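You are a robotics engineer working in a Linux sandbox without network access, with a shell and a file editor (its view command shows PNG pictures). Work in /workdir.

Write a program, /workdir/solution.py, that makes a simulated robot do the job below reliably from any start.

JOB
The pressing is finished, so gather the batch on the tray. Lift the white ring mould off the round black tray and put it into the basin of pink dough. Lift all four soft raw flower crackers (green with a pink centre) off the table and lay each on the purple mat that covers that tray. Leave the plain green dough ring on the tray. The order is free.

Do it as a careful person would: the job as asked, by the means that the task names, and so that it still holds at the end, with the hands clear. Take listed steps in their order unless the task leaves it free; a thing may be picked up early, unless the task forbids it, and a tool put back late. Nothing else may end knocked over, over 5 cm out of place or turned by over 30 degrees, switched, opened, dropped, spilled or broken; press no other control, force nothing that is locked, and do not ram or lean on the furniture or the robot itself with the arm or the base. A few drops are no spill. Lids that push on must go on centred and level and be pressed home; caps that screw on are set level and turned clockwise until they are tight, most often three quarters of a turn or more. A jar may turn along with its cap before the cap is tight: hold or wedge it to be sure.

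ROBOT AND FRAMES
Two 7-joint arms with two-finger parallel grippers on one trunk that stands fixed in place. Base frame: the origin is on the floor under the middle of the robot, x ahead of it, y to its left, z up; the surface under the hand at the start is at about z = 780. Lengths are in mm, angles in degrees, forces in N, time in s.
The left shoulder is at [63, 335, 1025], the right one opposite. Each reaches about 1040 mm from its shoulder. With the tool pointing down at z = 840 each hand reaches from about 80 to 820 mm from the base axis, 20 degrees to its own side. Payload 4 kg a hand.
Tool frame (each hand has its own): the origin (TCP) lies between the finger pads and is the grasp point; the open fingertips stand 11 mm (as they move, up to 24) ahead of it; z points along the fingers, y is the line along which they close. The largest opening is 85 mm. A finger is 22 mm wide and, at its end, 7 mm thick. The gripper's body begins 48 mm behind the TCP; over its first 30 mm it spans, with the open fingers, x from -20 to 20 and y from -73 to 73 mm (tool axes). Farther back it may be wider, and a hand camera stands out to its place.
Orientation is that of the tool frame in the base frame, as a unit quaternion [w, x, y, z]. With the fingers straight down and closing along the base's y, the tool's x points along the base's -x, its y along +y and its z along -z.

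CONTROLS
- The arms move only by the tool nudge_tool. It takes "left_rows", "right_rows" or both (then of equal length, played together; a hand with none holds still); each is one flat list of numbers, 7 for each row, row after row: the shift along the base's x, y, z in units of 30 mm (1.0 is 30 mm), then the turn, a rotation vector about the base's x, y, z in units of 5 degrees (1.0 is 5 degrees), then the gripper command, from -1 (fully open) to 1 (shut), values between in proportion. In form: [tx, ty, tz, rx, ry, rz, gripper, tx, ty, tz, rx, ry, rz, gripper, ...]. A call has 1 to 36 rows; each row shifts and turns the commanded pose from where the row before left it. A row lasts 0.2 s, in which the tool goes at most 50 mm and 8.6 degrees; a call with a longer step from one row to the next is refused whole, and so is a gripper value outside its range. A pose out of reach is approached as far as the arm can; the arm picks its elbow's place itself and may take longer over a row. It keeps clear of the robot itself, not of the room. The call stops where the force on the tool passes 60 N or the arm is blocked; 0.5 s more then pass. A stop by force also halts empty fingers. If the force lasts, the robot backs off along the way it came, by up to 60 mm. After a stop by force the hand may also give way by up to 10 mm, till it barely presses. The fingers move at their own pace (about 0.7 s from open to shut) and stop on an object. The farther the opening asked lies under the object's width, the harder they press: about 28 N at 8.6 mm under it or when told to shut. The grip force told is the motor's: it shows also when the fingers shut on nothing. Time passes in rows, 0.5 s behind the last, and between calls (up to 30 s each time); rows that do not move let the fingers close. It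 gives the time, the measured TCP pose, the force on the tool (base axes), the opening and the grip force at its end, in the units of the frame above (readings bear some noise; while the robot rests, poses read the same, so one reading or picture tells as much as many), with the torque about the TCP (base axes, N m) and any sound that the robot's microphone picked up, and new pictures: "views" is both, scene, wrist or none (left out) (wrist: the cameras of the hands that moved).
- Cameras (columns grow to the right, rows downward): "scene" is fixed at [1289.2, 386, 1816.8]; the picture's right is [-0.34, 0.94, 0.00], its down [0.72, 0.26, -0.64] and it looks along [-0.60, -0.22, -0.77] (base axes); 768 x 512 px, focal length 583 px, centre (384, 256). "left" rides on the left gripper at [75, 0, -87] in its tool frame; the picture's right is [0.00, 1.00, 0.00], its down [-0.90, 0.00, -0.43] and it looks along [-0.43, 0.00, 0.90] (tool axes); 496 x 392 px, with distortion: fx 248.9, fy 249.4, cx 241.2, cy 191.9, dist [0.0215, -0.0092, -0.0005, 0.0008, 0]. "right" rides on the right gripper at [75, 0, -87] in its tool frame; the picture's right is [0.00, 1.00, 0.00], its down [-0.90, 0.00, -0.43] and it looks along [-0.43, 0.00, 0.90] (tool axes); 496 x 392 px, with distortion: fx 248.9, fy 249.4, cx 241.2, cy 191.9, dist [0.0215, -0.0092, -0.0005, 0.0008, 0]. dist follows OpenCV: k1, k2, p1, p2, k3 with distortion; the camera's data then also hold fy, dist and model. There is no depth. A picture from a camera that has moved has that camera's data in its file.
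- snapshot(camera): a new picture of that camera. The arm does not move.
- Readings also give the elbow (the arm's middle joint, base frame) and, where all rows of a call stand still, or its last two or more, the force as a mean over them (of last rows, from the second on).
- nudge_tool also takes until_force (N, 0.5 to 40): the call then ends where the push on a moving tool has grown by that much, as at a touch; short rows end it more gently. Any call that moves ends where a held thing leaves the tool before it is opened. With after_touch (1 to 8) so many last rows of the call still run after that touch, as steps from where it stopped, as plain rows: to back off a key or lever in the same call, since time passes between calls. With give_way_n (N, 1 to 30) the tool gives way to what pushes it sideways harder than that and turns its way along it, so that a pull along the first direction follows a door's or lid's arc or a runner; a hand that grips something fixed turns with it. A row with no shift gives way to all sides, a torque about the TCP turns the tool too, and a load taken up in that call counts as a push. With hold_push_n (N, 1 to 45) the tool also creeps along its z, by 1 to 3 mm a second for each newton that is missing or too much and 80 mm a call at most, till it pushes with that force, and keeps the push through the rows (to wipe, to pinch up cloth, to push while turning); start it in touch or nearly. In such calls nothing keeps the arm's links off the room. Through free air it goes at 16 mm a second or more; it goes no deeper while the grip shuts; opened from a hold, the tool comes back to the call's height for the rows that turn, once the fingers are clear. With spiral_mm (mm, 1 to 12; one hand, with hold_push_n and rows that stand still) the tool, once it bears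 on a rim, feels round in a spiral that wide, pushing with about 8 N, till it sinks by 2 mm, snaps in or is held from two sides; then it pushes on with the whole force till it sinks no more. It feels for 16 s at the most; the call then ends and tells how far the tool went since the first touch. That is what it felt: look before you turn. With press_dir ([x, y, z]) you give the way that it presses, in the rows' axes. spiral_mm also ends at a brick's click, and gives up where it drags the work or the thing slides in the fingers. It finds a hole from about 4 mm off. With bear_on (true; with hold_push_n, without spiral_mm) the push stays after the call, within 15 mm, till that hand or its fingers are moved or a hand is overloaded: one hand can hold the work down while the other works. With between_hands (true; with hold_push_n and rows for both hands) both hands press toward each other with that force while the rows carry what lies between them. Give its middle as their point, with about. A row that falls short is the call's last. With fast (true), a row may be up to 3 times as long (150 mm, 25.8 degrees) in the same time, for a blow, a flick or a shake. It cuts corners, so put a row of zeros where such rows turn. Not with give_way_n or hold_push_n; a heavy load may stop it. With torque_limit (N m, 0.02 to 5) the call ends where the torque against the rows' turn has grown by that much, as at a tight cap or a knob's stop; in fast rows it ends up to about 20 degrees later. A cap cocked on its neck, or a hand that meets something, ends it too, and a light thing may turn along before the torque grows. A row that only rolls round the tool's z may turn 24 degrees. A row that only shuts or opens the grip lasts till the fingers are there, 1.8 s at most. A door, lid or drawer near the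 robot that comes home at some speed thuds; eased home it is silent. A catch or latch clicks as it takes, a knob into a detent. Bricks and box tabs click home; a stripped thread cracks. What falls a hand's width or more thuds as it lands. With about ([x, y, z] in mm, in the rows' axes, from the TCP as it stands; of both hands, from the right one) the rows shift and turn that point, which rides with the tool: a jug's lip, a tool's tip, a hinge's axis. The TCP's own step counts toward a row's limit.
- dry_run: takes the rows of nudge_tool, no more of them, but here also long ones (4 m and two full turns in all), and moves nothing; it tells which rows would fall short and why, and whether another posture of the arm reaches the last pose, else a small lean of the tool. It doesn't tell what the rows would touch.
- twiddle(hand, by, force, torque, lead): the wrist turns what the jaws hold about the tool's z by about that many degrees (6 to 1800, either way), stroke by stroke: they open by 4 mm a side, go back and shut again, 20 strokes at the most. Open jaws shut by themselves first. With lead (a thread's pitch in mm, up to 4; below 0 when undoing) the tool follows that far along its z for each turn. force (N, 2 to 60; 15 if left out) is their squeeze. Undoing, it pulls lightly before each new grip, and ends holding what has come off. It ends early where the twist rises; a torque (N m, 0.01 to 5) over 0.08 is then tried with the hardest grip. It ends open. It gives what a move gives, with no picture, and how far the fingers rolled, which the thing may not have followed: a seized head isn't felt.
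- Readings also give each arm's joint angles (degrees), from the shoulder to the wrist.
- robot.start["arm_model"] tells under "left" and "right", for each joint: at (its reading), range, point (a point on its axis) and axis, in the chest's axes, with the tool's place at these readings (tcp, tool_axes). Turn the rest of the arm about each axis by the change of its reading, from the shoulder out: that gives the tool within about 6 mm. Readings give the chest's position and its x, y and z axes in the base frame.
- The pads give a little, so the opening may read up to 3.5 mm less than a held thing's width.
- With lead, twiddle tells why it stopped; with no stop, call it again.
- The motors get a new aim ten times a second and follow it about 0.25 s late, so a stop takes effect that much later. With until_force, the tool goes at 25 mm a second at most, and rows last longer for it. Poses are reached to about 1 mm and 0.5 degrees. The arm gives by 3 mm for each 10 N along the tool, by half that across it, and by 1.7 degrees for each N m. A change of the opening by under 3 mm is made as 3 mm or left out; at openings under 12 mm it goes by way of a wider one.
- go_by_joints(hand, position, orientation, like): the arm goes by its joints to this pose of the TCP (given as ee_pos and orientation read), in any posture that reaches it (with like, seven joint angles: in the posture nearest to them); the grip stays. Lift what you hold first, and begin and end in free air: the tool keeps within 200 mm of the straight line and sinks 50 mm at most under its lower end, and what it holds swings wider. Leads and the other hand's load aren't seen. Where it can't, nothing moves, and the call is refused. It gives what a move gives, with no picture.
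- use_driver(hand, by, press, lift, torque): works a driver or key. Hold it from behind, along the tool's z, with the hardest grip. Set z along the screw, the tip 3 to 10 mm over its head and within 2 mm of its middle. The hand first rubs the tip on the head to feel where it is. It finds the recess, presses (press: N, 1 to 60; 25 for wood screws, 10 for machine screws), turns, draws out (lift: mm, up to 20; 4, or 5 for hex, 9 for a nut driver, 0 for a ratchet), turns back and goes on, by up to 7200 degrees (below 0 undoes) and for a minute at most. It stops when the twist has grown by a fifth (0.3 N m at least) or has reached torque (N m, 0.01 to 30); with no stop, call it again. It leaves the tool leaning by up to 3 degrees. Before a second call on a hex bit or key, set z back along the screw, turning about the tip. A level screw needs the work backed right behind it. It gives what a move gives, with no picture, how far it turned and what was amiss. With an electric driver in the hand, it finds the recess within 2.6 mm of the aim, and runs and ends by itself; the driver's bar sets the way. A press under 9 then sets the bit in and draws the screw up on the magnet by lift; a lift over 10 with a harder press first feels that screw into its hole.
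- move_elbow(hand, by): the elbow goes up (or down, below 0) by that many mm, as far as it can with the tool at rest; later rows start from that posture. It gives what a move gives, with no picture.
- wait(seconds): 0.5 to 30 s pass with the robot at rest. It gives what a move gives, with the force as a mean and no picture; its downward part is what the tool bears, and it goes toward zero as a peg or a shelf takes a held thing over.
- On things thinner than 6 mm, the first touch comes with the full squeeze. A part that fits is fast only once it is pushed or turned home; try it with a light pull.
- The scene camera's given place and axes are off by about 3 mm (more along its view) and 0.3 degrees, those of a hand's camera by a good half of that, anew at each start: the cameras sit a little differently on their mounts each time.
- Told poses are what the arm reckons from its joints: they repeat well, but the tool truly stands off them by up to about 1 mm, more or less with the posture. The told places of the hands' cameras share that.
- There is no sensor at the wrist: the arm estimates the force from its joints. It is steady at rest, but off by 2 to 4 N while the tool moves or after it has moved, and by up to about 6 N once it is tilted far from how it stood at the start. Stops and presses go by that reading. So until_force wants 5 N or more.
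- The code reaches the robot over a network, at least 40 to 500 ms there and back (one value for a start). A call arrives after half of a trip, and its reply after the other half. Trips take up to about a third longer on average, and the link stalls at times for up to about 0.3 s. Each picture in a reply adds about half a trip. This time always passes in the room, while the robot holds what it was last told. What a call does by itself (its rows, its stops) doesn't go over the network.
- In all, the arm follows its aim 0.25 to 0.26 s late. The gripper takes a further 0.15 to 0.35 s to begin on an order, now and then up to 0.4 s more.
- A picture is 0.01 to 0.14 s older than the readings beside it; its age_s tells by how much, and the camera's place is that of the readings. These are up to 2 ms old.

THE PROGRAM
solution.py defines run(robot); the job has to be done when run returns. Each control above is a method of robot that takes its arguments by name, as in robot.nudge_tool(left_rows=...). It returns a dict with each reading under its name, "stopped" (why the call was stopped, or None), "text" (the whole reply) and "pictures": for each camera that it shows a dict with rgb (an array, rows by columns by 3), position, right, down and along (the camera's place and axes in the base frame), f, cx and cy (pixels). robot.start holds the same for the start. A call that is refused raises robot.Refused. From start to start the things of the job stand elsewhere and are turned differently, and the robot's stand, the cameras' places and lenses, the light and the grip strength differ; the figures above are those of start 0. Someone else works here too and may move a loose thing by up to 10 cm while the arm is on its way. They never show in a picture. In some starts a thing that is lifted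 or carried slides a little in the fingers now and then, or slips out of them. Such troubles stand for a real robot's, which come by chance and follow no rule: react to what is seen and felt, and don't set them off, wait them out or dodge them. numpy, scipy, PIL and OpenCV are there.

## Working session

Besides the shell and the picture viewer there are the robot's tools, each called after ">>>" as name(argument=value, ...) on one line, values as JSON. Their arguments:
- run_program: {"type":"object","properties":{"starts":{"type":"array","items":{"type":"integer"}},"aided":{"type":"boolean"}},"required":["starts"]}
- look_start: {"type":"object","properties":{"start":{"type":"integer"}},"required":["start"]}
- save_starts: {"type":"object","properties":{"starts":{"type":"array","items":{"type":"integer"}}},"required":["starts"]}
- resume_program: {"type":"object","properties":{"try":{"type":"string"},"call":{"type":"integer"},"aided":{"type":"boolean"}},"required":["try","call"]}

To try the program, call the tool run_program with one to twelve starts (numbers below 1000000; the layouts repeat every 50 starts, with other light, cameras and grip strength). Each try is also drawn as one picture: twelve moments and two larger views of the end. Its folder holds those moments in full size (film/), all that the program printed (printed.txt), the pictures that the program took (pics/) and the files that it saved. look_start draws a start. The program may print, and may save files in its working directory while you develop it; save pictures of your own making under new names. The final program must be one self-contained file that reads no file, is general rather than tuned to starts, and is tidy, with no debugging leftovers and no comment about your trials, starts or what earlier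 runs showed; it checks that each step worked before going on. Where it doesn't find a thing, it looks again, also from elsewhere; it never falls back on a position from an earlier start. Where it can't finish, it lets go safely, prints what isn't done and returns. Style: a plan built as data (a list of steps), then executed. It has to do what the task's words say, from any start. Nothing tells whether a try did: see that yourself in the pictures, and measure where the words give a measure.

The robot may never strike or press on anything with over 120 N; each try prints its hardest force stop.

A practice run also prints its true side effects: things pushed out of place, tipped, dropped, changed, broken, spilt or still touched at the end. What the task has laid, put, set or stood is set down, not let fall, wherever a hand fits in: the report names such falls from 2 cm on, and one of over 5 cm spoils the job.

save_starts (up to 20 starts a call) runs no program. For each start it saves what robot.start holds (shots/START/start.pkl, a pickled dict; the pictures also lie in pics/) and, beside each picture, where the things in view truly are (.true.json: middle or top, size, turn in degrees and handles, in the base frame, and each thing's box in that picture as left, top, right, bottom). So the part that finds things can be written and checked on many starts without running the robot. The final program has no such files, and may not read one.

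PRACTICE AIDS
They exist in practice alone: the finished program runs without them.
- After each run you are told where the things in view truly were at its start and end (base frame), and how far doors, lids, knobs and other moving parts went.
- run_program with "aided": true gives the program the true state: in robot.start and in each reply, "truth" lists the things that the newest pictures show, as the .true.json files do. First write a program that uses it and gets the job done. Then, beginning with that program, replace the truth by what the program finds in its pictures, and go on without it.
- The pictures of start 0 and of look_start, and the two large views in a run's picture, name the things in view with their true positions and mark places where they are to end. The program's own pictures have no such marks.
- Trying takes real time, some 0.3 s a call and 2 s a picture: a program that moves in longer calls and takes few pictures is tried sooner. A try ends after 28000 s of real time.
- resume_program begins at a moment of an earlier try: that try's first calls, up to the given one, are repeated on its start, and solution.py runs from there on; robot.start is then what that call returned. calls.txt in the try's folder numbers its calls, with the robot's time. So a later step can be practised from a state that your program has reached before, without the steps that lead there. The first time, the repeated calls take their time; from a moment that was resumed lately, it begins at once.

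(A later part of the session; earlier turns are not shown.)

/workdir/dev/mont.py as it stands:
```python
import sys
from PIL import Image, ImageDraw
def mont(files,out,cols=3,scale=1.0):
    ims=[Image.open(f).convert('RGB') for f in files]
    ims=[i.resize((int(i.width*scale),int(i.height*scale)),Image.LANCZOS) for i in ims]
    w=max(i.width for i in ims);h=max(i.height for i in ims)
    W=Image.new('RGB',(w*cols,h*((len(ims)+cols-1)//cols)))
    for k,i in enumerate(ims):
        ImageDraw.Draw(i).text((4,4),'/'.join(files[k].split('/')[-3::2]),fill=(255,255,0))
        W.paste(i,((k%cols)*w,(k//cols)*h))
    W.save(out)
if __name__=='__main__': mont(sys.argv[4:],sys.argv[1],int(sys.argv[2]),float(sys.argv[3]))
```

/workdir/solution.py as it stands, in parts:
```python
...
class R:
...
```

View /workdir/v/a.png

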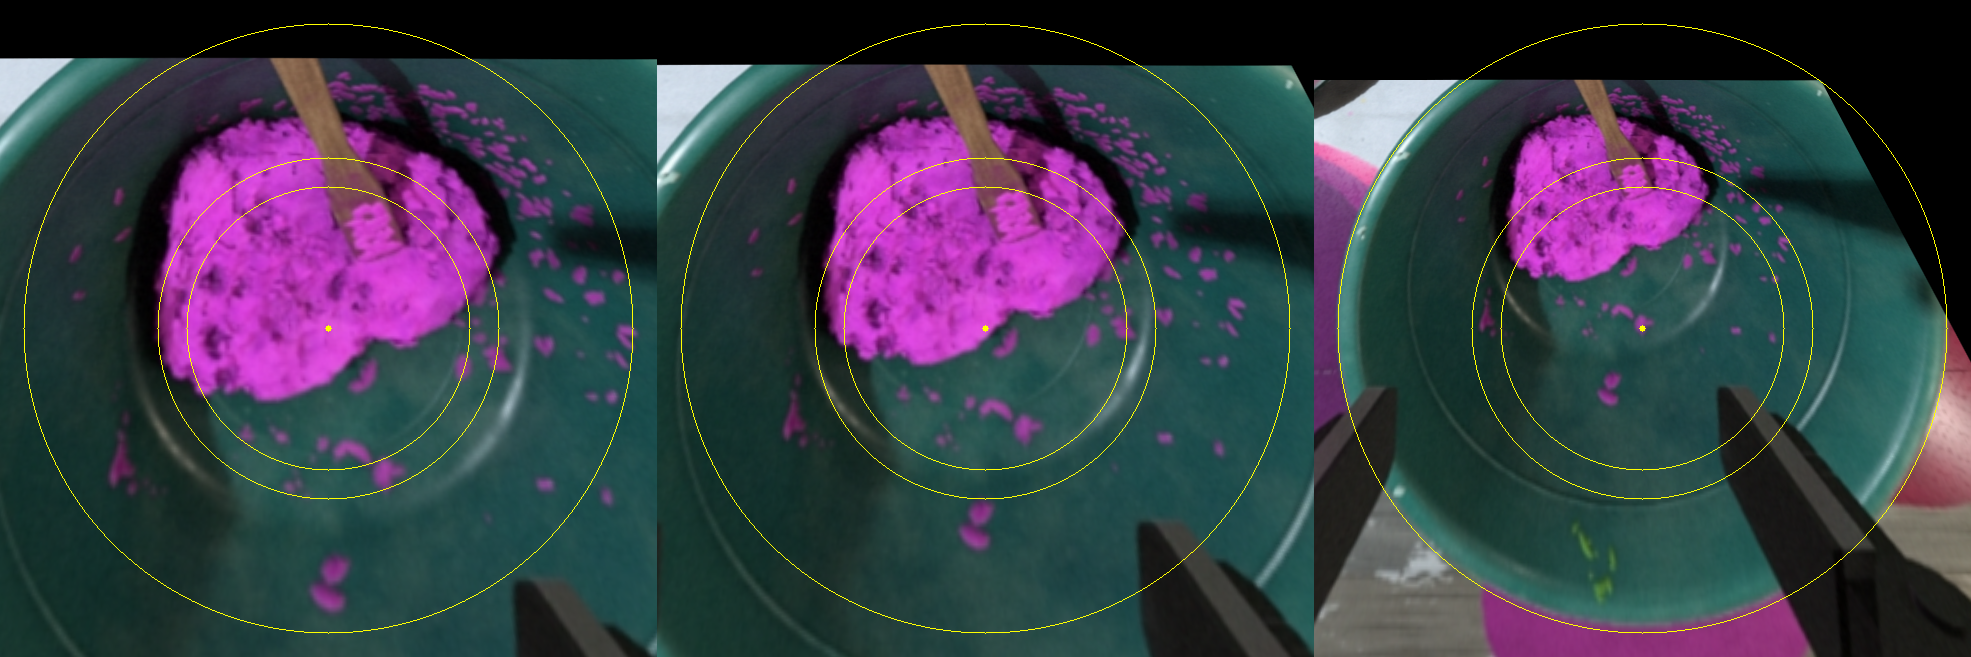

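```bash
cd /workdir; cat > dev/core.py <<'EOF'
import numpy as np, cv2
from scipy.spatial.transform import Rotation as Rot
from scipy import ndimage
OPEN=85.
def tip(w): return np.sqrt(57.15**2-(37.1-(OPEN-w)/2)**2)-32.5
def pointing(yaw,lean=0.):
    return Rot.from_euler('z',yaw,degrees=True)*Rot.from_euler('y',180-lean,degrees=True)
def project(pic,P):
    d=np.asarray(P,float)-pic['position']
    z=d@pic['along']; z=np.where(z<1,np.nan,z)
    x=d@pic['right']/z; y=d@pic['down']/z
    if 'dist' in pic:
        k1,k2,p1,p2,k3=pic['dist']; r2=x*x+y*y
        k=1+k1*r2+k2*r2**2+k3*r2**3
        x,y=x*k+2*p1*x*y+p2*(r2+2*x*x), y*k+p1*(r2+2*y*y)+2*p2*x*y
        x=np.where(r2>3,np.nan,x)
    return np.stack([pic['cx']+pic['f']*x,pic['cy']+pic.get('fy',pic['f'])*y],-1)
def ortho(pic,c,half,z,res):
    n=int(2*half/res)
    a=(np.arange(n)-(n-1)/2)*res
    X,Y=np.meshgrid(c[0]+a,c[1]+a,indexing='ij')
    uv=np.nan_to_num(project(pic,np.stack([X,Y,np.full_like(X,z)],-1)),nan=-10).astype(np.float32)
    return cv2.remap(pic['rgb'],uv[...,0],uv[...,1],cv2.INTER_LINEAR),np.stack([X,Y],-1)
def outline(pic,c,z=784):
    o,XY=ortho(pic,c,110,z,0.5)
    o=cv2.GaussianBlur(o.astype(np.float32),(0,0),1.5)
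    r,g,b=o[...,0],o[...,1],o[...,2]
    m=((g-np.maximum(r,b))/(g+10)>0.15)
    m=ndimage.binary_fill_holes(ndimage.binary_closing(m,iterations=3))
    m=ndimage.binary_opening(m,iterations=4)
    L,n=ndimage.label(m); best=None
    for i in range(1,n+1):
        p=XY[L==i]
        if len(p)*.25>3000:
            d=np.linalg.norm(p.mean(0)-c)
            if best is None or d<best[0]: best=(d,p)
    return None if best is None else best[1]
class Arm:
    def __init__(s,robot,h):
        s.r=robot; s.h=h; s.last=robot.start; s.w=OPEN; s.sync()
    def get(s,k): return s.last[s.h+'_'+k]
    def sync(s):
        s.p=np.array(s.get('ee_pos'),float); q=s.get('orientation'); s.q=Rot.from_quat([*q[1:],q[0]])
    def rows(s,path):
        p,q=s.p,s.q; out=[]
        for P,Q,w in path:
            out+=[*((np.array(P)-p)/30),*(np.degrees((Q*q.inv()).as_rotvec())/5),float(np.clip(1-2*w/OPEN,-1,1))]; p,q=np.array(P),Q
        return [float(x) for x in out]
    def play(s,path,**k):
        s.last=s.r.nudge_tool(**{s.h+'_rows':s.rows(path)},**k)
        s.p,s.q,s.w=np.array(path[-1][0],float),path[-1][1],path[-1][2]
        if s.last['stopped'] or np.linalg.norm(s.p-s.get('ee_pos'))>5: s.sync()
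        return s.last
    def line(s,p,q=None,w=None,step=40,n=None,frm=None):
        p0,q0,w0=frm or (s.p,s.q,s.w)
        q=q0 if q is None else q; w=w0 if w is None else w
        d=np.array(p,float)-p0; a=(q*q0.inv()).as_rotvec()
        n=n or max(1,int(np.ceil(max(np.linalg.norm(d)/step,np.degrees(np.linalg.norm(a))/8))))
        return [(p0+d*t,Rot.from_rotvec(a*t)*q0,w) for t in np.arange(1,n+1)/n]
    def go(s,p,q=None,w=None,step=40,n=None,**k): return s.play(s.line(p,q,w,step,n),**k)
    def jaw(s,w,n,dz=0):
        return [(s.p+[0,0,tip(x)-tip(s.w)+dz],s.q,x) for x in np.linspace(s.w,w,n+1)[1:]]
EOF
cat > dev/e5.py <<'EOF'
LOG=open('trials.txt','a')
def log(*a): print(*a,file=LOG,flush=True)
def true(a,xy):
    T=[t for t in a.last['truth'] if t['name']=='raw flower cracker']
    return min(T,key=lambda t:np.hypot(*(np.array(t['centre'][:2])-xy)))
def rel(a):
    t=true(a,a.p[:2]); tz=a.get('ee_pos')[2]-tip(a.get('width'))
    return '%5.1f/%4.1f'%(t['centre'][2]-tz,np.hypot(*(np.array(t['centre'][:2])-a.p[:2])))
def trial(a,k,c,yaw,w,views='none'):
    q=pointing(yaw)
    pic=a.go([*c,865],q,OPEN,views='wrist')['pictures']['right']
    P=outline(pic,c); u=np.array([-np.sin(np.radians(yaw)),np.cos(np.radians(yaw))]); v=np.array([u[1],-u[0]])
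    c=P.mean(0); band=P[np.abs((P-c)@v)<12]@u; c=c+u*((band.max()+band.min())/2-c@u); wid=np.ptp(band)
    a.go([*c,803]); a.go([*c,786],step=3,until_force=5)
    z0=a.get('ee_pos')[2]-11
    a.play(a.jaw(w,6,dz=-0.7),views=views); gf=a.get('gripper_force'); r0=rel(a)
    top=a.p+[0,0,32]
    a.go(top,step=7,views=views); r1=rel(a); gf1=a.get('gripper_force')
    rs=[]
    for i in range(2):
        if a.last['stopped']: break
        a.play([(top+[0,10*(1-np.cos(t)),0],q,w) for t in np.linspace(0,2*np.pi,11)[1:]]); rs.append(rel(a))
    dropped=true(a,c)['centre'][2]<790 and true(a,c)['top_z']<796
    if dropped:
        a.go([*c,865],w=OPEN); log(k,'yaw',yaw,'w',w,'wid %.0f z0 %.1f gf'%(wid,z0),gf,gf1,r0,r1,*rs,'DROPPED'); return np.array(true(a,c)['centre'][:2])
    a.go([*c,z0+tip(w)+1],step=7)
    a.play(a.jaw(OPEN,5),views=views); r3=rel(a)
    a.go([*c,806],step=4,views=views); t1=true(a,c)
    a.go([*c,820],step=4); t2=true(a,c)
    log(k,'yaw',yaw,'w',w,'wid %.0f z0 %.1f gf'%(wid,z0),gf,gf1,r0,r1,*rs,'| open',r3,'z',t1['centre'][2],t2['centre'][2],'STUCK' if t1['centre'][2]>786 else '')
    if t2['centre'][2]>786:
        for i in range(3):
            a.last=a.r.wait(seconds=2); log('      z',true(a,c)['centre'][2])
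    a.go([*c,865])
    return np.array(true(a,c)['centre'][:2])
def run(robot):
    a=Arm(robot,'right')
    C=sorted([np.array(t['centre'][:2]) for t in robot.start['truth'] if t['name']=='raw flower cracker'],key=lambda c:c[0])
    sg=1 if a.get('joint angles')[6]<0 else -1
    print(robot.dry_run(right_rows=[0,0,-5,0,0,-sg*18,-1,0,0,0,0,0,-sg*18,-1]))
    for yaw,w in [(90,52),(45,45),(0,52)]:
        for k in range(4):
            C[k]=trial(a,k,C[k],yaw*sg,w,'wrist' if w==45 else 'none')
EOF
cat dev/core.py dev/e5.py > solution.py
```

```text
(no output)
```

>>> run_program(starts=[9], aided=true)

```text
start 9: the program ran to its end; ended at 243 s after 135 calls; force stops 0; side effects: none; picture: runs/007_start9/film.png
truly, at the start (base frame, mm): ring mould middle [399.0, -71.0, 842.0], turned 134.0 degrees; pink dough basin middle [784.0, 450.0, 863.0], turned -90.0 degrees; raw flower cracker middle [352.0, -335.0, 784.0]; round tray top top [449.0, 8.0, 832.0], turned -90.0 degrees; raw flower cracker middle [361.0, -449.0, 784.0]; raw flower cracker middle [485.0, -306.0, 785.0]; raw flower cracker middle [500.0, -449.0, 784.0]; net mat middle [441.0, 3.0, 835.0], its own corners [[300.0, 143.0, 835.0], [304.0, -135.0, 835.0], [563.0, -150.0, 835.0], [579.0, 142.0, 835.0]], 100% lying open; net mat middle [448.0, 8.0, 834.0], its own corners [[318.0, 157.0, 834.0], [297.0, -125.0, 834.0], [578.0, -142.0, 834.0], [583.0, 154.0, 834.0]], 100% lying open; green dough ring middle [436.0, 142.0, 839.0]; net mat middle [453.0, 12.0, 833.0], its own corners [[311.0, 158.0, 833.0], [320.0, -144.0, 833.0], [595.0, -134.0, 833.0], [585.0, 166.0, 833.0]], 100% lying open; round footed tray middle [449.0, 8.0, 806.0], turned -90.0 degrees
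truly, at the end (base frame, mm): ring mould middle [399.0, -71.0, 842.0], turned 134.0 degrees; pink dough basin middle [784.0, 450.0, 863.0], turned -90.0 degrees; raw flower cracker middle [407.0, -381.0, 787.0]; round tray top top [449.0, 8.0, 832.0], turned -90.0 degrees; raw flower cracker middle [383.0, -442.0, 784.0]; raw flower cracker middle [460.0, -320.0, 784.0]; raw flower cracker middle [516.0, -457.0, 790.0]; net mat middle [755.0, -340.0, 781.0], its own corners [[631.0, -175.0, 781.0], [619.0, -492.0, 781.0], [908.0, -476.0, 781.0], [891.0, -188.0, 784.0]], 100% lying open; net mat middle [441.0, 3.0, 835.0], its own corners [[300.0, 143.0, 835.0], [304.0, -135.0, 835.0], [563.0, -150.0, 835.0], [579.0, 142.0, 835.0]], 100% lying open; net mat middle [448.0, 8.0, 834.0], its own corners [[318.0, 157.0, 834.0], [297.0, -125.0, 834.0], [578.0, -142.0, 834.0], [583.0, 154.0, 834.0]], 100% lying open; green dough ring middle [436.0, 142.0, 839.0]; net mat middle [453.0, 12.0, 833.0], its own corners [[311.0, 158.0, 833.0], [320.0, -144.0, 833.0], [595.0, -134.0, 833.0], [585.0, 166.0, 833.0]], 100% lying open; round footed tray middle [449.0, 8.0, 806.0], turned -90.0 degrees; net mat middle [750.0, -775.0, 781.0], its own corners [[600.0, -638.0, 781.0], [612.0, -925.0, 781.0], [899.0, -912.0, 781.0], [888.0, -625.0, 781.0]], 100% lying open
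; short by 9.0 mm and 6.0 degrees; another posture of the arm reaches the last pose)', 'truth': [{'name': 'ring mould', 'centre': [399.0, -71.0, 842.0], 'size': [98.0, 96.0, 18.0], 'yaw': 134.0, 'tilt': 0, 'foot_top_z': [833.0, 851.0]}, {'name': 'pink dough basin', 'centre': [784.0, 450.0, 863.0], 'size': [428.0, 428.0, 166.0], 'yaw': -90.0, 'tilt': 0, 'foot_top_z': [780.0, 946.0]}, {'name': 'raw flower cracker', 'centre': [352.0, -335.0, 784.0], 'corners': [[382.0, -355.0, 781.0], [375.0, -297.0, 781.0], [313.0, -319.0, 785.0], [321.0, -360.0, 782.0]], 'top_z': 792.0}, {'name': 'round tray top', 'top': [449.0, 8.0, 832.0], 'size': [260.0, 260.0], 'yaw': -90.0}, {'name': 'raw flower cracker', 'centre': [361.0, -449.0, 784.0], 'corners': [[403.0, -430.0, 785.0], [359.0, -411.0, 784.0], [330.0, -452.0, 784.0], [382.0, -491.0, 784.0]], 'top_z': 793.0}, {'name': 'raw flower cracker', 'centre': [485.0, -306.0, 785.0], 'corners': [[520.0, -301.0, 781.0], [480.0, -270.0, 784.0], [440.0, -308.0, 784.0], [479.0, -350.0, 784.0]], 'top_z': 792.0}, {'name': 'raw flower cracker', 'centre': [500.0, -449.0, 784.0], 'corners': [[531.0, -480.0, 784.0], [527.0, -420.0, 784.0], [464.0, -430.0, 781.0], [472.0, -482.0, 784.0]], 'top_z': 793.0}, {'name': 'net mat', 'centre': [441.0, 3.0, 835.0], 'corners': [[630.0, 57.0, 835.0], [404.0, 196.0, 835.0], [247.0, -33.0, 835.0], [458.0, -193.0, 835.0]], 'top_z': 836.0, 'own_corners': [[300.0, 143.0, 835.0], [304.0, -135.0, 835.0], [563.0, -150.0, 835.0], [579.0, 142.0, 835.0]], 'lies_open': 1.0}, {'name': 'net mat', 'centre': [448.0, 8.0, 834.0], 'corners': [[645.0, 30.0, 834.0], [426.0, 205.0, 834.0], [251.0, -15.0, 834.0], [469.0, -189.0, 834.0]], 'top_z': 835.0, 'own_corners': [[318.0, 157.0, 834.0], [297.0, -125.0, 834.0], [578.0, -142.0, 834.0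], [583.0, 154.0, 834.0]], 'lies_open': 1.0}, {'name': 'green dough ring', 'centre': [436.0, 142.0, 839.0], 'corners': [[477.0, 116.0, 839.0], [454.0, 175.0, 837.0], [401.0, 152.0, 840.0], [431.0, 97.0, 837.0]], 'top_z': 845.0}, {'name': 'net mat', 'centre': [453.0, 12.0, 833.0], 'corners': [[619.0, -106.0, 833.0], [585.0, 166.0, 833.0], [297.0, 145.0, 833.0], [320.0, -144.0, 833.0]], 'top_z': 833.0, 'own_corners': [[311.0, 158.0, 833.0], [320.0, -144.0, 833.0], [595.0, -134.0, 833.0], [585.0, 166.0, 833.0]], 'lies_open': 1.0}, {'name': 'round footed tray', 'centre': [449.0, 8.0, 806.0], 'size': [419.0, 419.0, 52.0], 'yaw': -90.0, 'tilt': 0, 'foot_top_z': [780.0, 832.0]}], 'pictures': {}}
```

```bash
cd /workdir; d=$(ls -d runs/* | tail -1); ls $d; cat $d/trials.txt
```

```text
calls.txt
film
film.png
pics
printed.txt
solution.py
trials.txt
0 yaw -90 w 52 wid 90 z0 779.8 gf 2.6 0.4  13.3/ 9.0  14.0/ 8.9  13.5/10.0  14.3/ 9.9 | open   7.9/16.0 z 791.0 797.0 STUCK
      z 795.0
      z 795.0
      z 795.0
1 yaw -90 w 52 wid 110 z0 783.8 gf 1.8 0.0   0.5/39.6 -30.2/40.0 -30.0/40.0 -30.4/40.0 DROPPED
2 yaw -90 w 52 wid 144 z0 787.7 gf 1.6 0.0  -2.5/32.3 -33.6/30.9 -33.0/30.9 -33.0/30.9 DROPPED
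3 yaw -90 w 52 wid 90 z0 780.3 gf 2.6 1.4  10.4/ 4.5   9.9/ 5.5  10.1/ 5.2  10.3/ 5.5 | open   5.2/13.4 z 791.0 798.0 STUCK
      z 797.0
      z 797.0
      z 797.0
0 yaw -45 w 45 wid 241 z0 786.3 gf 3.8 0.1  -1.1/ 7.9 -19.4/ 9.3 DROPPED
1 yaw -45 w 45 wid 192 z0 790.1 gf 2.0 0.1  -5.0/31.8 -36.0/31.8 -36.1/31.8 -36.1/31.8 DROPPED
2 yaw -45 w 45 wid 192 z0 791.4 gf 2.2 0.0  -4.7/32.7 -38.2/34.1 -37.8/34.1 -37.7/34.1 DROPPED
3 yaw -45 w 45 wid 80 z0 780.2 gf 1.2 0.3   8.7/ 2.6   7.3/ 2.6   6.6/ 2.4   6.5/ 2.4 | open  10.8/ 1.8 z 791.0 791.0 STUCK
      z 791.0
      z 791.0
      z 791.0
0 yaw 0 w 52 wid 196 z0 785.1 gf 2.0 0.5   3.7/ 8.1  -6.4/ 6.1  -7.3/ 5.2  -8.1/ 5.2 | open  -0.3/ 8.4 z 787.0 787.0 STUCK
      z 787.0
      z 787.0
      z 787.0
1 yaw 0 w 52 wid 196 z0 788.6 gf 0.1 0.2   0.0/ 3.9 -16.3/ 3.5 DROPPED
2 yaw 0 w 52 wid 191 z0 788.0 gf 0.9 0.3   0.7/ 6.6  -0.6/ 6.8  -1.2/ 7.8  -1.6/ 7.8 | open  -1.9/ 6.7 z 787.0 787.0 STUCK
      z 787.0
      z 787.0
      z 787.0
3 yaw 0 w 52 wid 102 z0 780.5 gf 1.3 0.6  10.7/ 4.5   7.1/ 4.5   3.5/ 4.1   0.9/ 3.4 | open   9.1/ 5.0 z 790.0 790.0 STUCK
      z 790.0
      z 790.0
      z 790.0
```

```bash
cd /workdir; d=runs/007_start9; head -c 700 $d/printed.txt; python3 dev/mont.py v/a.png 5 0.7 $(ls $d/pics/*_right.png | grep -v 000_ | sort | head -20)
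```

```text
{'stopped': None, 'text': 'right hand would fall short: row 1, 2 (row 1: joint 6, 7 at its end (1 is at the shoulder); short by 9.0 mm and 6.0 degrees; another posture of the arm reaches the last pose)', 'right hand would fall short': 'row 1, 2 (row 1: joint 6, 7 at its end (1 is at the shoulder); short by 9.0 mm and 6.0 degrees; another posture of the arm reaches the last pose)', 'truth': [{'name': 'ring mould', 'centre': [399.0, -71.0, 842.0], 'size': [98.0, 96.0, 18.0], 'yaw': 134.0, 'tilt': 0, 'foot_top_z': [833.0, 851.0]}, {'name': 'pink dough basin', 'centre': [784.0, 450.0, 863.0], 'size': [428.0, 428.0, 166.0], 'yaw': -90.0, 'tilt': 0, 'foot_top_z': [780.0, 946.0]}, {'name': 'raw flo
```

View /workdir/v/a.png

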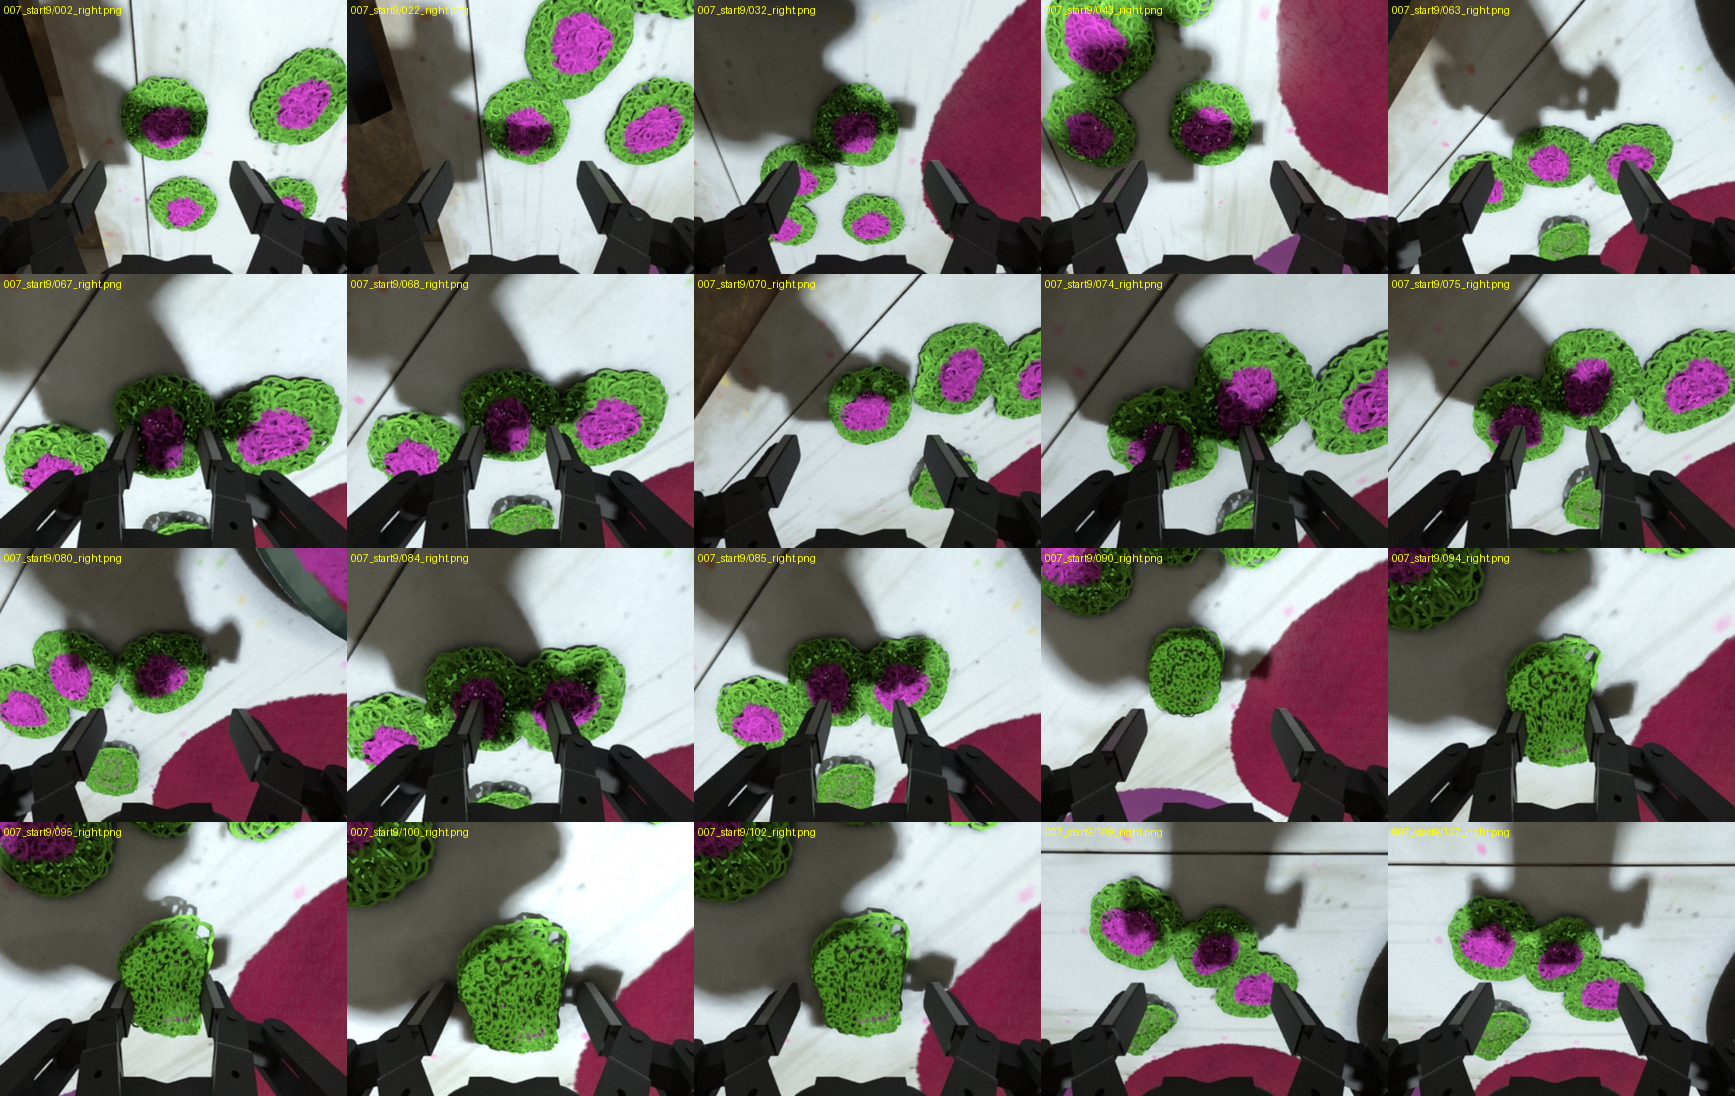

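```bash
cd /workdir; python3 - <<'EOF'
s=open('dev/core.py').read()
a=s.index('def outline'); b=s.index('class Arm')
s=s[:a]+'''def outline(pic,c,z=784):
    o,XY=ortho(pic,c,110,z,0.5)
    o=cv2.GaussianBlur(o.astype(np.float32),(0,0),1.5)
    r,g,b=o[...,0],o[...,1],o[...,2]
    m=((g-np.maximum(r,b))/(g+10)>0.15)
    m=ndimage.binary_closing(m,iterations=3)
    holes,n=ndimage.label(ndimage.binary_fill_holes(m)&~m)
    pink=(np.minimum(r,b)-g)/(r+10)>0.2
    m=m|(pink&(holes>0)); m=ndimage.binary_closing(m,iterations=4)
    D=ndimage.distance_transform_edt(m)*.5
    D[np.linalg.norm(XY-c,axis=-1)>30]=0
    i=np.unravel_index(np.argmax(D),D.shape); c=XY[i]
    A=np.radians(np.arange(0,360,5)); U=np.stack([np.cos(A),np.sin(A)],-1); R=np.arange(25,60,.25)
    for it in range(3):
        P=(c+U[:,None]*R[None,:,None]-XY[0,0])/.5
        v=ndimage.map_coordinates(m.astype(float),[P[...,0],P[...,1]],order=1)<.5
        ok=v.any(1); rad=R[v.argmax(1)]; ok&=np.abs(rad-np.median(rad[ok]))<8
        rad=np.interp(A,A[ok],rad[ok],period=2*np.pi); E=c+U*rad[:,None]
        c=c+2*(U*rad[:,None]).mean(0)
    return c,E
'''+s[b:]
open('dev/core.py','w').write(s)
EOF
cat > dev/e6.py <<'EOF'
LOG=open('trials.txt','a')
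def log(*a): print(*a,file=LOG,flush=True)
def true(a,xy):
    T=[t for t in a.last['truth'] if t['name']=='raw flower cracker']
    return min(T,key=lambda t:np.hypot(*(np.array(t['centre'][:2])-xy)))
def rel(a):
    t=true(a,a.p[:2]); tz=a.get('ee_pos')[2]-tip(a.get('width'))
    return '%5.1f'%(t['centre'][2]-tz)
def strip(a,c,u,z0):
    t=true(a,c); side=np.sign((np.array(t['centre'][:2])-c)@u); u3=np.array([*u,0])*side
    p=np.array([*c,z0+tip(85)+24]); a.go(p,step=5,views='wrist')
    w=52; path=[(p+u3*(85-x)/2+[0,0,tip(x)-tip(85)],a.q,x) for x in np.linspace(85,w,7)[1:]]
    a.play(path,views='wrist')
    a.go([*a.p[:2],z0+tip(w)+8],step=4,views='wrist'); f=a.get('wrist_force')[2]
    p=a.p; a.play([(p+u3*(x-w)/2+[0,0,tip(x)-tip(w)],a.q,x) for x in np.linspace(w,85,7)[1:]],views='wrist')
    a.go(a.p+[0,0,18],step=4,views='wrist'); t=true(a,c)
    log('      strip side',side,'F',f,'->',t['centre'],t['top_z'])
def trial(a,k,c,home,yaw,w,w2,views='none'):
    q=pointing(yaw)
    pic=a.go([*c,865],q,OPEN,views='wrist')['pictures']['right']
    c,E=outline(pic,c); u=np.array([-np.sin(np.radians(yaw)),np.cos(np.radians(yaw))]); v=np.array([u[1],-u[0]])
    band=E[np.abs((E-c)@v)<12]@u; c=c+u*((band.max()+band.min())/2-c@u); wid=np.ptp(band)
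    a.go([*c,803]); a.go([*c,786],step=3,until_force=5)
    z0=a.get('ee_pos')[2]-11; a.p[:2]=c
    a.play(a.jaw(w,6,dz=-0.7),views=views); gf=a.get('gripper_force'); r0=rel(a)
    top=np.array([*home,a.p[2]+32]); path=a.line([*c,top[2]],step=8)
    path=[(P+[0,0,tip(x)-tip(w)],Q,x) for (P,Q,_),x in zip(path,np.linspace(w,w2,len(path)))]; top[2]=path[-1][0][2]; w1,w=w,w2
    a.play(path,views=views); r1=rel(a); gf1=a.get('gripper_force')
    a.play([(top+[0,10*(1-np.cos(t)),0],q,w) for t in np.linspace(0,4*np.pi,17)[1:]]); r2=rel(a)
    dropped=true(a,c)['centre'][2]<790 and true(a,c)['top_z']<798
    head='%d yaw %4d w %d>%d wid %.0f z0 %.1f gf %.1f %.1f rel %s %s %s'%(k,yaw,w1,w,wid,z0,gf,gf1,r0,r1,r2)
    if dropped:
        a.go([*c,865],w=OPEN); log(head,'DROPPED'); return np.array(true(a,c)['centre'][:2])
    c=home
    a.go([*c,z0+tip(w)+1],step=7)
    a.play(a.jaw(OPEN,5),views=views); r3=rel(a); t0=true(a,c)
    a.go([*c,806],step=4,views=views); t1=true(a,c)
    stuck=t1['centre'][2]>t0['centre'][2]+1.5
    log(head,'| open',r3,'z',t0['centre'][2],t1['centre'][2],t1['top_z'],'STUCK' if stuck else '')
    if stuck: strip(a,c,u,z0)
    a.go([*c,865])
    return np.array(true(a,c)['centre'][:2])
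def run(robot):
    a=Arm(robot,'right')
    C=sorted([np.array(t['centre'][:2]) for t in robot.start['truth'] if t['name']=='raw flower cracker'],key=lambda c:c[0])
    H=[c+d for c,d in zip(C,[(-8,10),(0,-10),(0,0),(0,-10)])]
    sg=1 if a.get('joint angles')[6]<0 else -1
    for yaw,w,w2 in [(90,64,64),(45,66,56),(0,60,60),(70,56,56)]:
        for k in range(4):
            C[k]=trial(a,k,C[k],H[k],yaw*sg,w,w2)
EOF
cat dev/core.py dev/e6.py > solution.py
```

```text
(no output)
```

>>> run_program(starts=[9,0], aided=true)

```text
start 9: the program crashed; ended at 201 s after 118 calls; force stops 0; side effects: none; picture: runs/008_start9/film.png
truly, at the start (base frame, mm): ring mould middle [399.0, -71.0, 842.0], turned 134.0 degrees; pink dough basin middle [784.0, 450.0, 863.0], turned -90.0 degrees; raw flower cracker middle [352.0, -335.0, 784.0]; round tray top top [449.0, 8.0, 832.0], turned -90.0 degrees; raw flower cracker middle [361.0, -449.0, 784.0]; raw flower cracker middle [485.0, -306.0, 785.0]; raw flower cracker middle [500.0, -449.0, 784.0]; net mat middle [441.0, 3.0, 835.0], its own corners [[300.0, 143.0, 835.0], [304.0, -135.0, 835.0], [563.0, -150.0, 835.0], [579.0, 142.0, 835.0]], 100% lying open; net mat middle [448.0, 8.0, 834.0], its own corners [[318.0, 157.0, 834.0], [297.0, -125.0, 834.0], [578.0, -142.0, 834.0], [583.0, 154.0, 834.0]], 100% lying open; green dough ring middle [436.0, 142.0, 839.0]; net mat middle [453.0, 12.0, 833.0], its own corners [[311.0, 158.0, 833.0], [320.0, -144.0, 833.0], [595.0, -134.0, 833.0], [585.0, 166.0, 833.0]], 100% lying open; round footed tray middle [449.0, 8.0, 806.0], turned -90.0 degrees
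truly, at the end (base frame, mm): ring mould middle [399.0, -69.0, 842.0], turned 134.0 degrees; pink dough basin middle [784.0, 450.0, 863.0], turned -90.0 degrees; raw flower cracker middle [349.0, -325.0, 785.0]; round tray top top [449.0, 10.0, 832.0], turned -90.0 degrees; raw flower cracker middle [364.0, -416.0, 785.0]; raw flower cracker middle [472.0, -254.0, 786.0]; raw flower cracker middle [502.0, -458.0, 785.0]; net mat middle [440.0, 5.0, 835.0], its own corners [[300.0, 144.0, 835.0], [304.0, -133.0, 835.0], [563.0, -148.0, 835.0], [579.0, 144.0, 835.0]], 100% lying open; net mat middle [447.0, 9.0, 834.0], its own corners [[317.0, 158.0, 834.0], [297.0, -124.0, 834.0], [577.0, -140.0, 834.0], [581.0, 156.0, 834.0]], 100% lying open; round footed tray middle [449.0, 10.0, 806.0], turned -90.0 degrees; net mat middle [453.0, 14.0, 833.0], its own corners [[310.0, 160.0, 833.0], [320.0, -142.0, 833.0], [595.0, -132.0, 833.0], [584.0, 169.0, 833.0]], 100% lying open; net mat middle [755.0, -340.0, 781.0], its own corners [[631.0, -175.0, 781.0], [619.0, -492.0, 781.0], [908.0, -476.0, 781.0], [891.0, -188.0, 784.0]], 100% lying open; green dough ring middle [436.0, 143.0, 839.0]
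Traceback (most recent call last):
  File "solution.py", line 118, in run
    C[k]=trial(a,k,C[k],H[k],yaw*sg,w,w2)
         ~~~~~^^^^^^^^^^^^^^^^^^^^^^^^^^^
  File "solution.py", line 97, in trial
    a.play([(top+[0,10*(1-np.cos(t)),0],q,w) for t in np.linspace(0,4*np.pi,17)[1:]]); r2=rel(a)
    ~~~~~~^^^^^^^^^^^^^^^^^^^^^^^^^^^^^^^^^^^^^^^^^^^^^^^^^^^^^^^^^^^^^^^^^^^^^^^^^^^
  File "solution.py", line 56, in play
    s.last=s.r.nudge_tool(**{s.h+'_rows':s.rows(path)},**k)
           ~~~~~~~~~~~~~~^^^^^^^^^^^^^^^^^^^^^^^^^^^^^^^^^^
Refused: row 1 steps farther than a row can; nothing moved

start 0: the program crashed; ended at 210 s after 97 calls; force stops 0; side effects: raw is still touched; picture: runs/008_start0/film.png
truly, at the start (base frame, mm): ring mould middle [484.0, 21.0, 842.0], turned 107.0 degrees; pink dough basin middle [784.0, 450.0, 863.0], turned -90.0 degrees; raw flower cracker middle [352.0, -335.0, 784.0]; round tray top top [449.0, 8.0, 832.0], turned -90.0 degrees; raw flower cracker middle [361.0, -449.0, 784.0]; raw flower cracker middle [485.0, -306.0, 785.0]; raw flower cracker middle [500.0, -449.0, 784.0]; net mat middle [439.0, 2.0, 835.0], its own corners [[301.0, 143.0, 835.0], [301.0, -135.0, 835.0], [561.0, -152.0, 835.0], [578.0, 141.0, 835.0]], 100% lying open; net mat middle [448.0, 8.0, 834.0], its own corners [[318.0, 157.0, 834.0], [296.0, -124.0, 834.0], [578.0, -142.0, 834.0], [583.0, 154.0, 834.0]], 100% lying open; net mat middle [453.0, 12.0, 833.0], its own corners [[311.0, 158.0, 833.0], [320.0, -144.0, 833.0], [595.0, -134.0, 833.0], [585.0, 166.0, 833.0]], 100% lying open; green dough ring middle [436.0, 141.0, 839.0]; round footed tray middle [449.0, 8.0, 806.0], turned -90.0 degrees
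truly, at the end (base frame, mm): ring mould middle [484.0, 21.0, 842.0], turned 107.0 degrees; pink dough basin middle [784.0, 450.0, 863.0], turned -90.0 degrees; raw flower cracker middle [340.0, -335.0, 784.0]; round tray top top [449.0, 8.0, 832.0], turned -90.0 degrees; raw flower cracker middle [287.0, -729.0, 806.0]; raw flower cracker middle [489.0, -303.0, 785.0]; raw flower cracker middle [506.0, -457.0, 784.0]; net mat middle [439.0, 2.0, 835.0], its own corners [[301.0, 143.0, 835.0], [301.0, -135.0, 835.0], [561.0, -152.0, 835.0], [578.0, 141.0, 835.0]], 100% lying open; net mat middle [448.0, 8.0, 834.0], its own corners [[318.0, 157.0, 834.0], [296.0, -124.0, 834.0], [578.0, -142.0, 834.0], [583.0, 154.0, 834.0]], 100% lying open; net mat middle [453.0, 12.0, 833.0], its own corners [[311.0, 158.0, 833.0], [320.0, -144.0, 833.0], [595.0, -134.0, 833.0], [585.0, 166.0, 833.0]], 100% lying open; green dough ring middle [436.0, 141.0, 839.0]; round footed tray middle [449.0, 8.0, 806.0], turned -90.0 degrees
Traceback (most recent call last):
  File "solution.py", line 118, in run
    C[k]=trial(a,k,C[k],H[k],yaw*sg,w,w2)
         ~~~~~^^^^^^^^^^^^^^^^^^^^^^^^^^^
  File "solution.py", line 97, in trial
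    a.play([(top+[0,10*(1-np.cos(t)),0],q,w) for t in np.linspace(0,4*np.pi,17)[1:]]); r2=rel(a)
    ~~~~~~^^^^^^^^^^^^^^^^^^^^^^^^^^^^^^^^^^^^^^^^^^^^^^^^^^^^^^^^^^^^^^^^^^^^^^^^^^^
  File "solution.py", line 56, in play
    s.last=s.r.nudge_tool(**{s.h+'_rows':s.rows(path)},**k)
           ~~~~~~~~~~~~~~^^^^^^^^^^^^^^^^^^^^^^^^^^^^^^^^^^
Refused: row 1 steps farther than a row can; nothing moved
```

```bash
cd /workdir; for d in $(ls -d runs/* | tail -2); do echo $d; cat $d/trials.txt; done
```

```text
runs/008_start0
0 yaw   90 w 64>64 wid 90 z0 779.8 gf 2.0 0.1 rel   4.1  -2.6  -5.6 | open   3.6 z 784.0 784.0 793.0 
1 yaw   90 w 64>64 wid 93 z0 779.8 gf 2.0 0.2 rel   4.0  -3.1  -6.6 | open   4.1 z 785.0 784.0 793.0 
2 yaw   90 w 64>64 wid 92 z0 779.8 gf 1.4 0.9 rel   5.3   3.2  -0.7 | open   4.2 z 785.0 785.0 792.0 
3 yaw   90 w 64>64 wid 90 z0 779.6 gf 2.5 0.9 rel   5.2   0.9  -3.9 | open   4.2 z 785.0 788.0 798.0 STUCK
      strip side -1.0 F 5.2 -> [509.0, -459.0, 785.0] 793.0
0 yaw   45 w 66>56 wid 97 z0 781.1 gf 2.1 0.0 rel   3.4 -28.0 -27.9 DROPPED
1 yaw   45 w 66>56 wid 95 z0 779.8 gf 2.5 1.3 rel   5.3   6.3   6.0 | open   5.0 z 785.0 790.0 801.0 STUCK
      strip side -1.0 F 2.2 -> [382.0, -494.0, 792.0] 819.0
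2 yaw   45 w 66>56 wid 96 z0 786.1 gf 0.9 0.2 rel   1.5 -30.5 -31.0 DROPPED
3 yaw   45 w 66>56 wid 96 z0 781.2 gf 3.0 0.1 rel   2.9 -27.8 -27.1 DROPPED
0 yaw    0 w 60>60 wid 93 z0 781.7 gf 2.9 0.0 rel   3.2  -9.3 -16.5 | open   0.8 z 784.0 784.0 793.0 
runs/008_start9
0 yaw  -90 w 64>64 wid 90 z0 779.8 gf 2.8 0.2 rel   4.2  -1.5  -5.6 | open   3.4 z 784.0 784.0 793.0 
1 yaw  -90 w 64>64 wid 95 z0 780.0 gf 2.3 0.7 rel   5.0  -3.9  -7.5 | open   4.5 z 785.0 785.0 793.0 
2 yaw  -90 w 64>64 wid 91 z0 782.0 gf 2.2 0.1 rel   6.0 -27.7 -27.3 DROPPED
3 yaw  -90 w 64>64 wid 91 z0 780.1 gf 2.5 0.4 rel   6.0   4.2   0.9 | open   4.3 z 785.0 788.0 800.0 STUCK
      strip side 1.0 F 3.8 -> [507.0, -462.0, 784.0] 793.0
0 yaw  -45 w 66>56 wid 95 z0 780.1 gf 2.9 0.6 rel   4.9   6.3   6.2 | open   5.1 z 786.0 785.0 795.0 
1 yaw  -45 w 66>56 wid 91 z0 780.5 gf 2.9 1.5 rel   5.2   3.2   2.2 | open   3.9 z 785.0 785.0 793.0 
2 yaw  -45 w 66>56 wid 85 z0 780.3 gf 2.2 0.6 rel  12.8  13.9  13.5 | open  12.6 z 794.0 802.0 827.0 STUCK
      strip side 1.0 F 2.4 -> [472.0, -254.0, 786.0] 796.0
3 yaw  -45 w 66>56 wid 94 z0 780.4 gf 2.5 0.7 rel   4.6   7.8   7.9 | open   5.4 z 786.0 785.0 796.0 
0 yaw    0 w 60>60 wid 94 z0 780.8 gf 2.0 0.7 rel   8.5   9.7  10.0 | open   4.5 z 786.0 786.0 796.0 
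1 yaw    0 w 60>60 wid 87 z0 781.9 gf 1.1 0.0 rel  11.6  10.4   8.1 | open   2.5 z 785.0 790.0 798.0 STUCK
      strip side 1.0 F 4.3 -> [365.0, -421.0, 792.0] 812.0
```

```bash
cd /workdir; ls runs/008_start0/pics/*_right.png | xargs -n1 basename | tr '\n' ' '; echo; ls runs/008_start9/pics/*_right.png | xargs -n1 basename | tr '\n' ' '; python3 - <<'EOF'
import sys,glob; sys.path.insert(0,'dev')
from mont import mont
a=sorted(glob.glob('runs/008_start0/pics/*_right.png'))
b=sorted(glob.glob('runs/008_start9/pics/*_right.png'))
mont(a[5:10]+a[12:17]+b[5:10]+b[13:18],'v/a.png',5,0.7)
EOF
```

```text
000_right.png 001_right.png 014_right.png 027_right.png 041_right.png 053_right.png 054_right.png 055_right.png 057_right.png 058_right.png 061_right.png 070_right.png 081_right.png 083_right.png 084_right.png 085_right.png 086_right.png 089_right.png 098_right.png 107_right.png 119_right.png 
000_right.png 001_right.png 014_right.png 027_right.png 036_right.png 047_right.png 049_right.png 050_right.png 051_right.png 053_right.png 055_right.png 068_right.png 081_right.png 092_right.png 093_right.png 095_right.png 096_right.png 097_right.png 099_right.png 111_right.png 123_right.png 134_right.png 135_right.png 136_right.png 137_right.png 138_right.png 141_right.png 
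```

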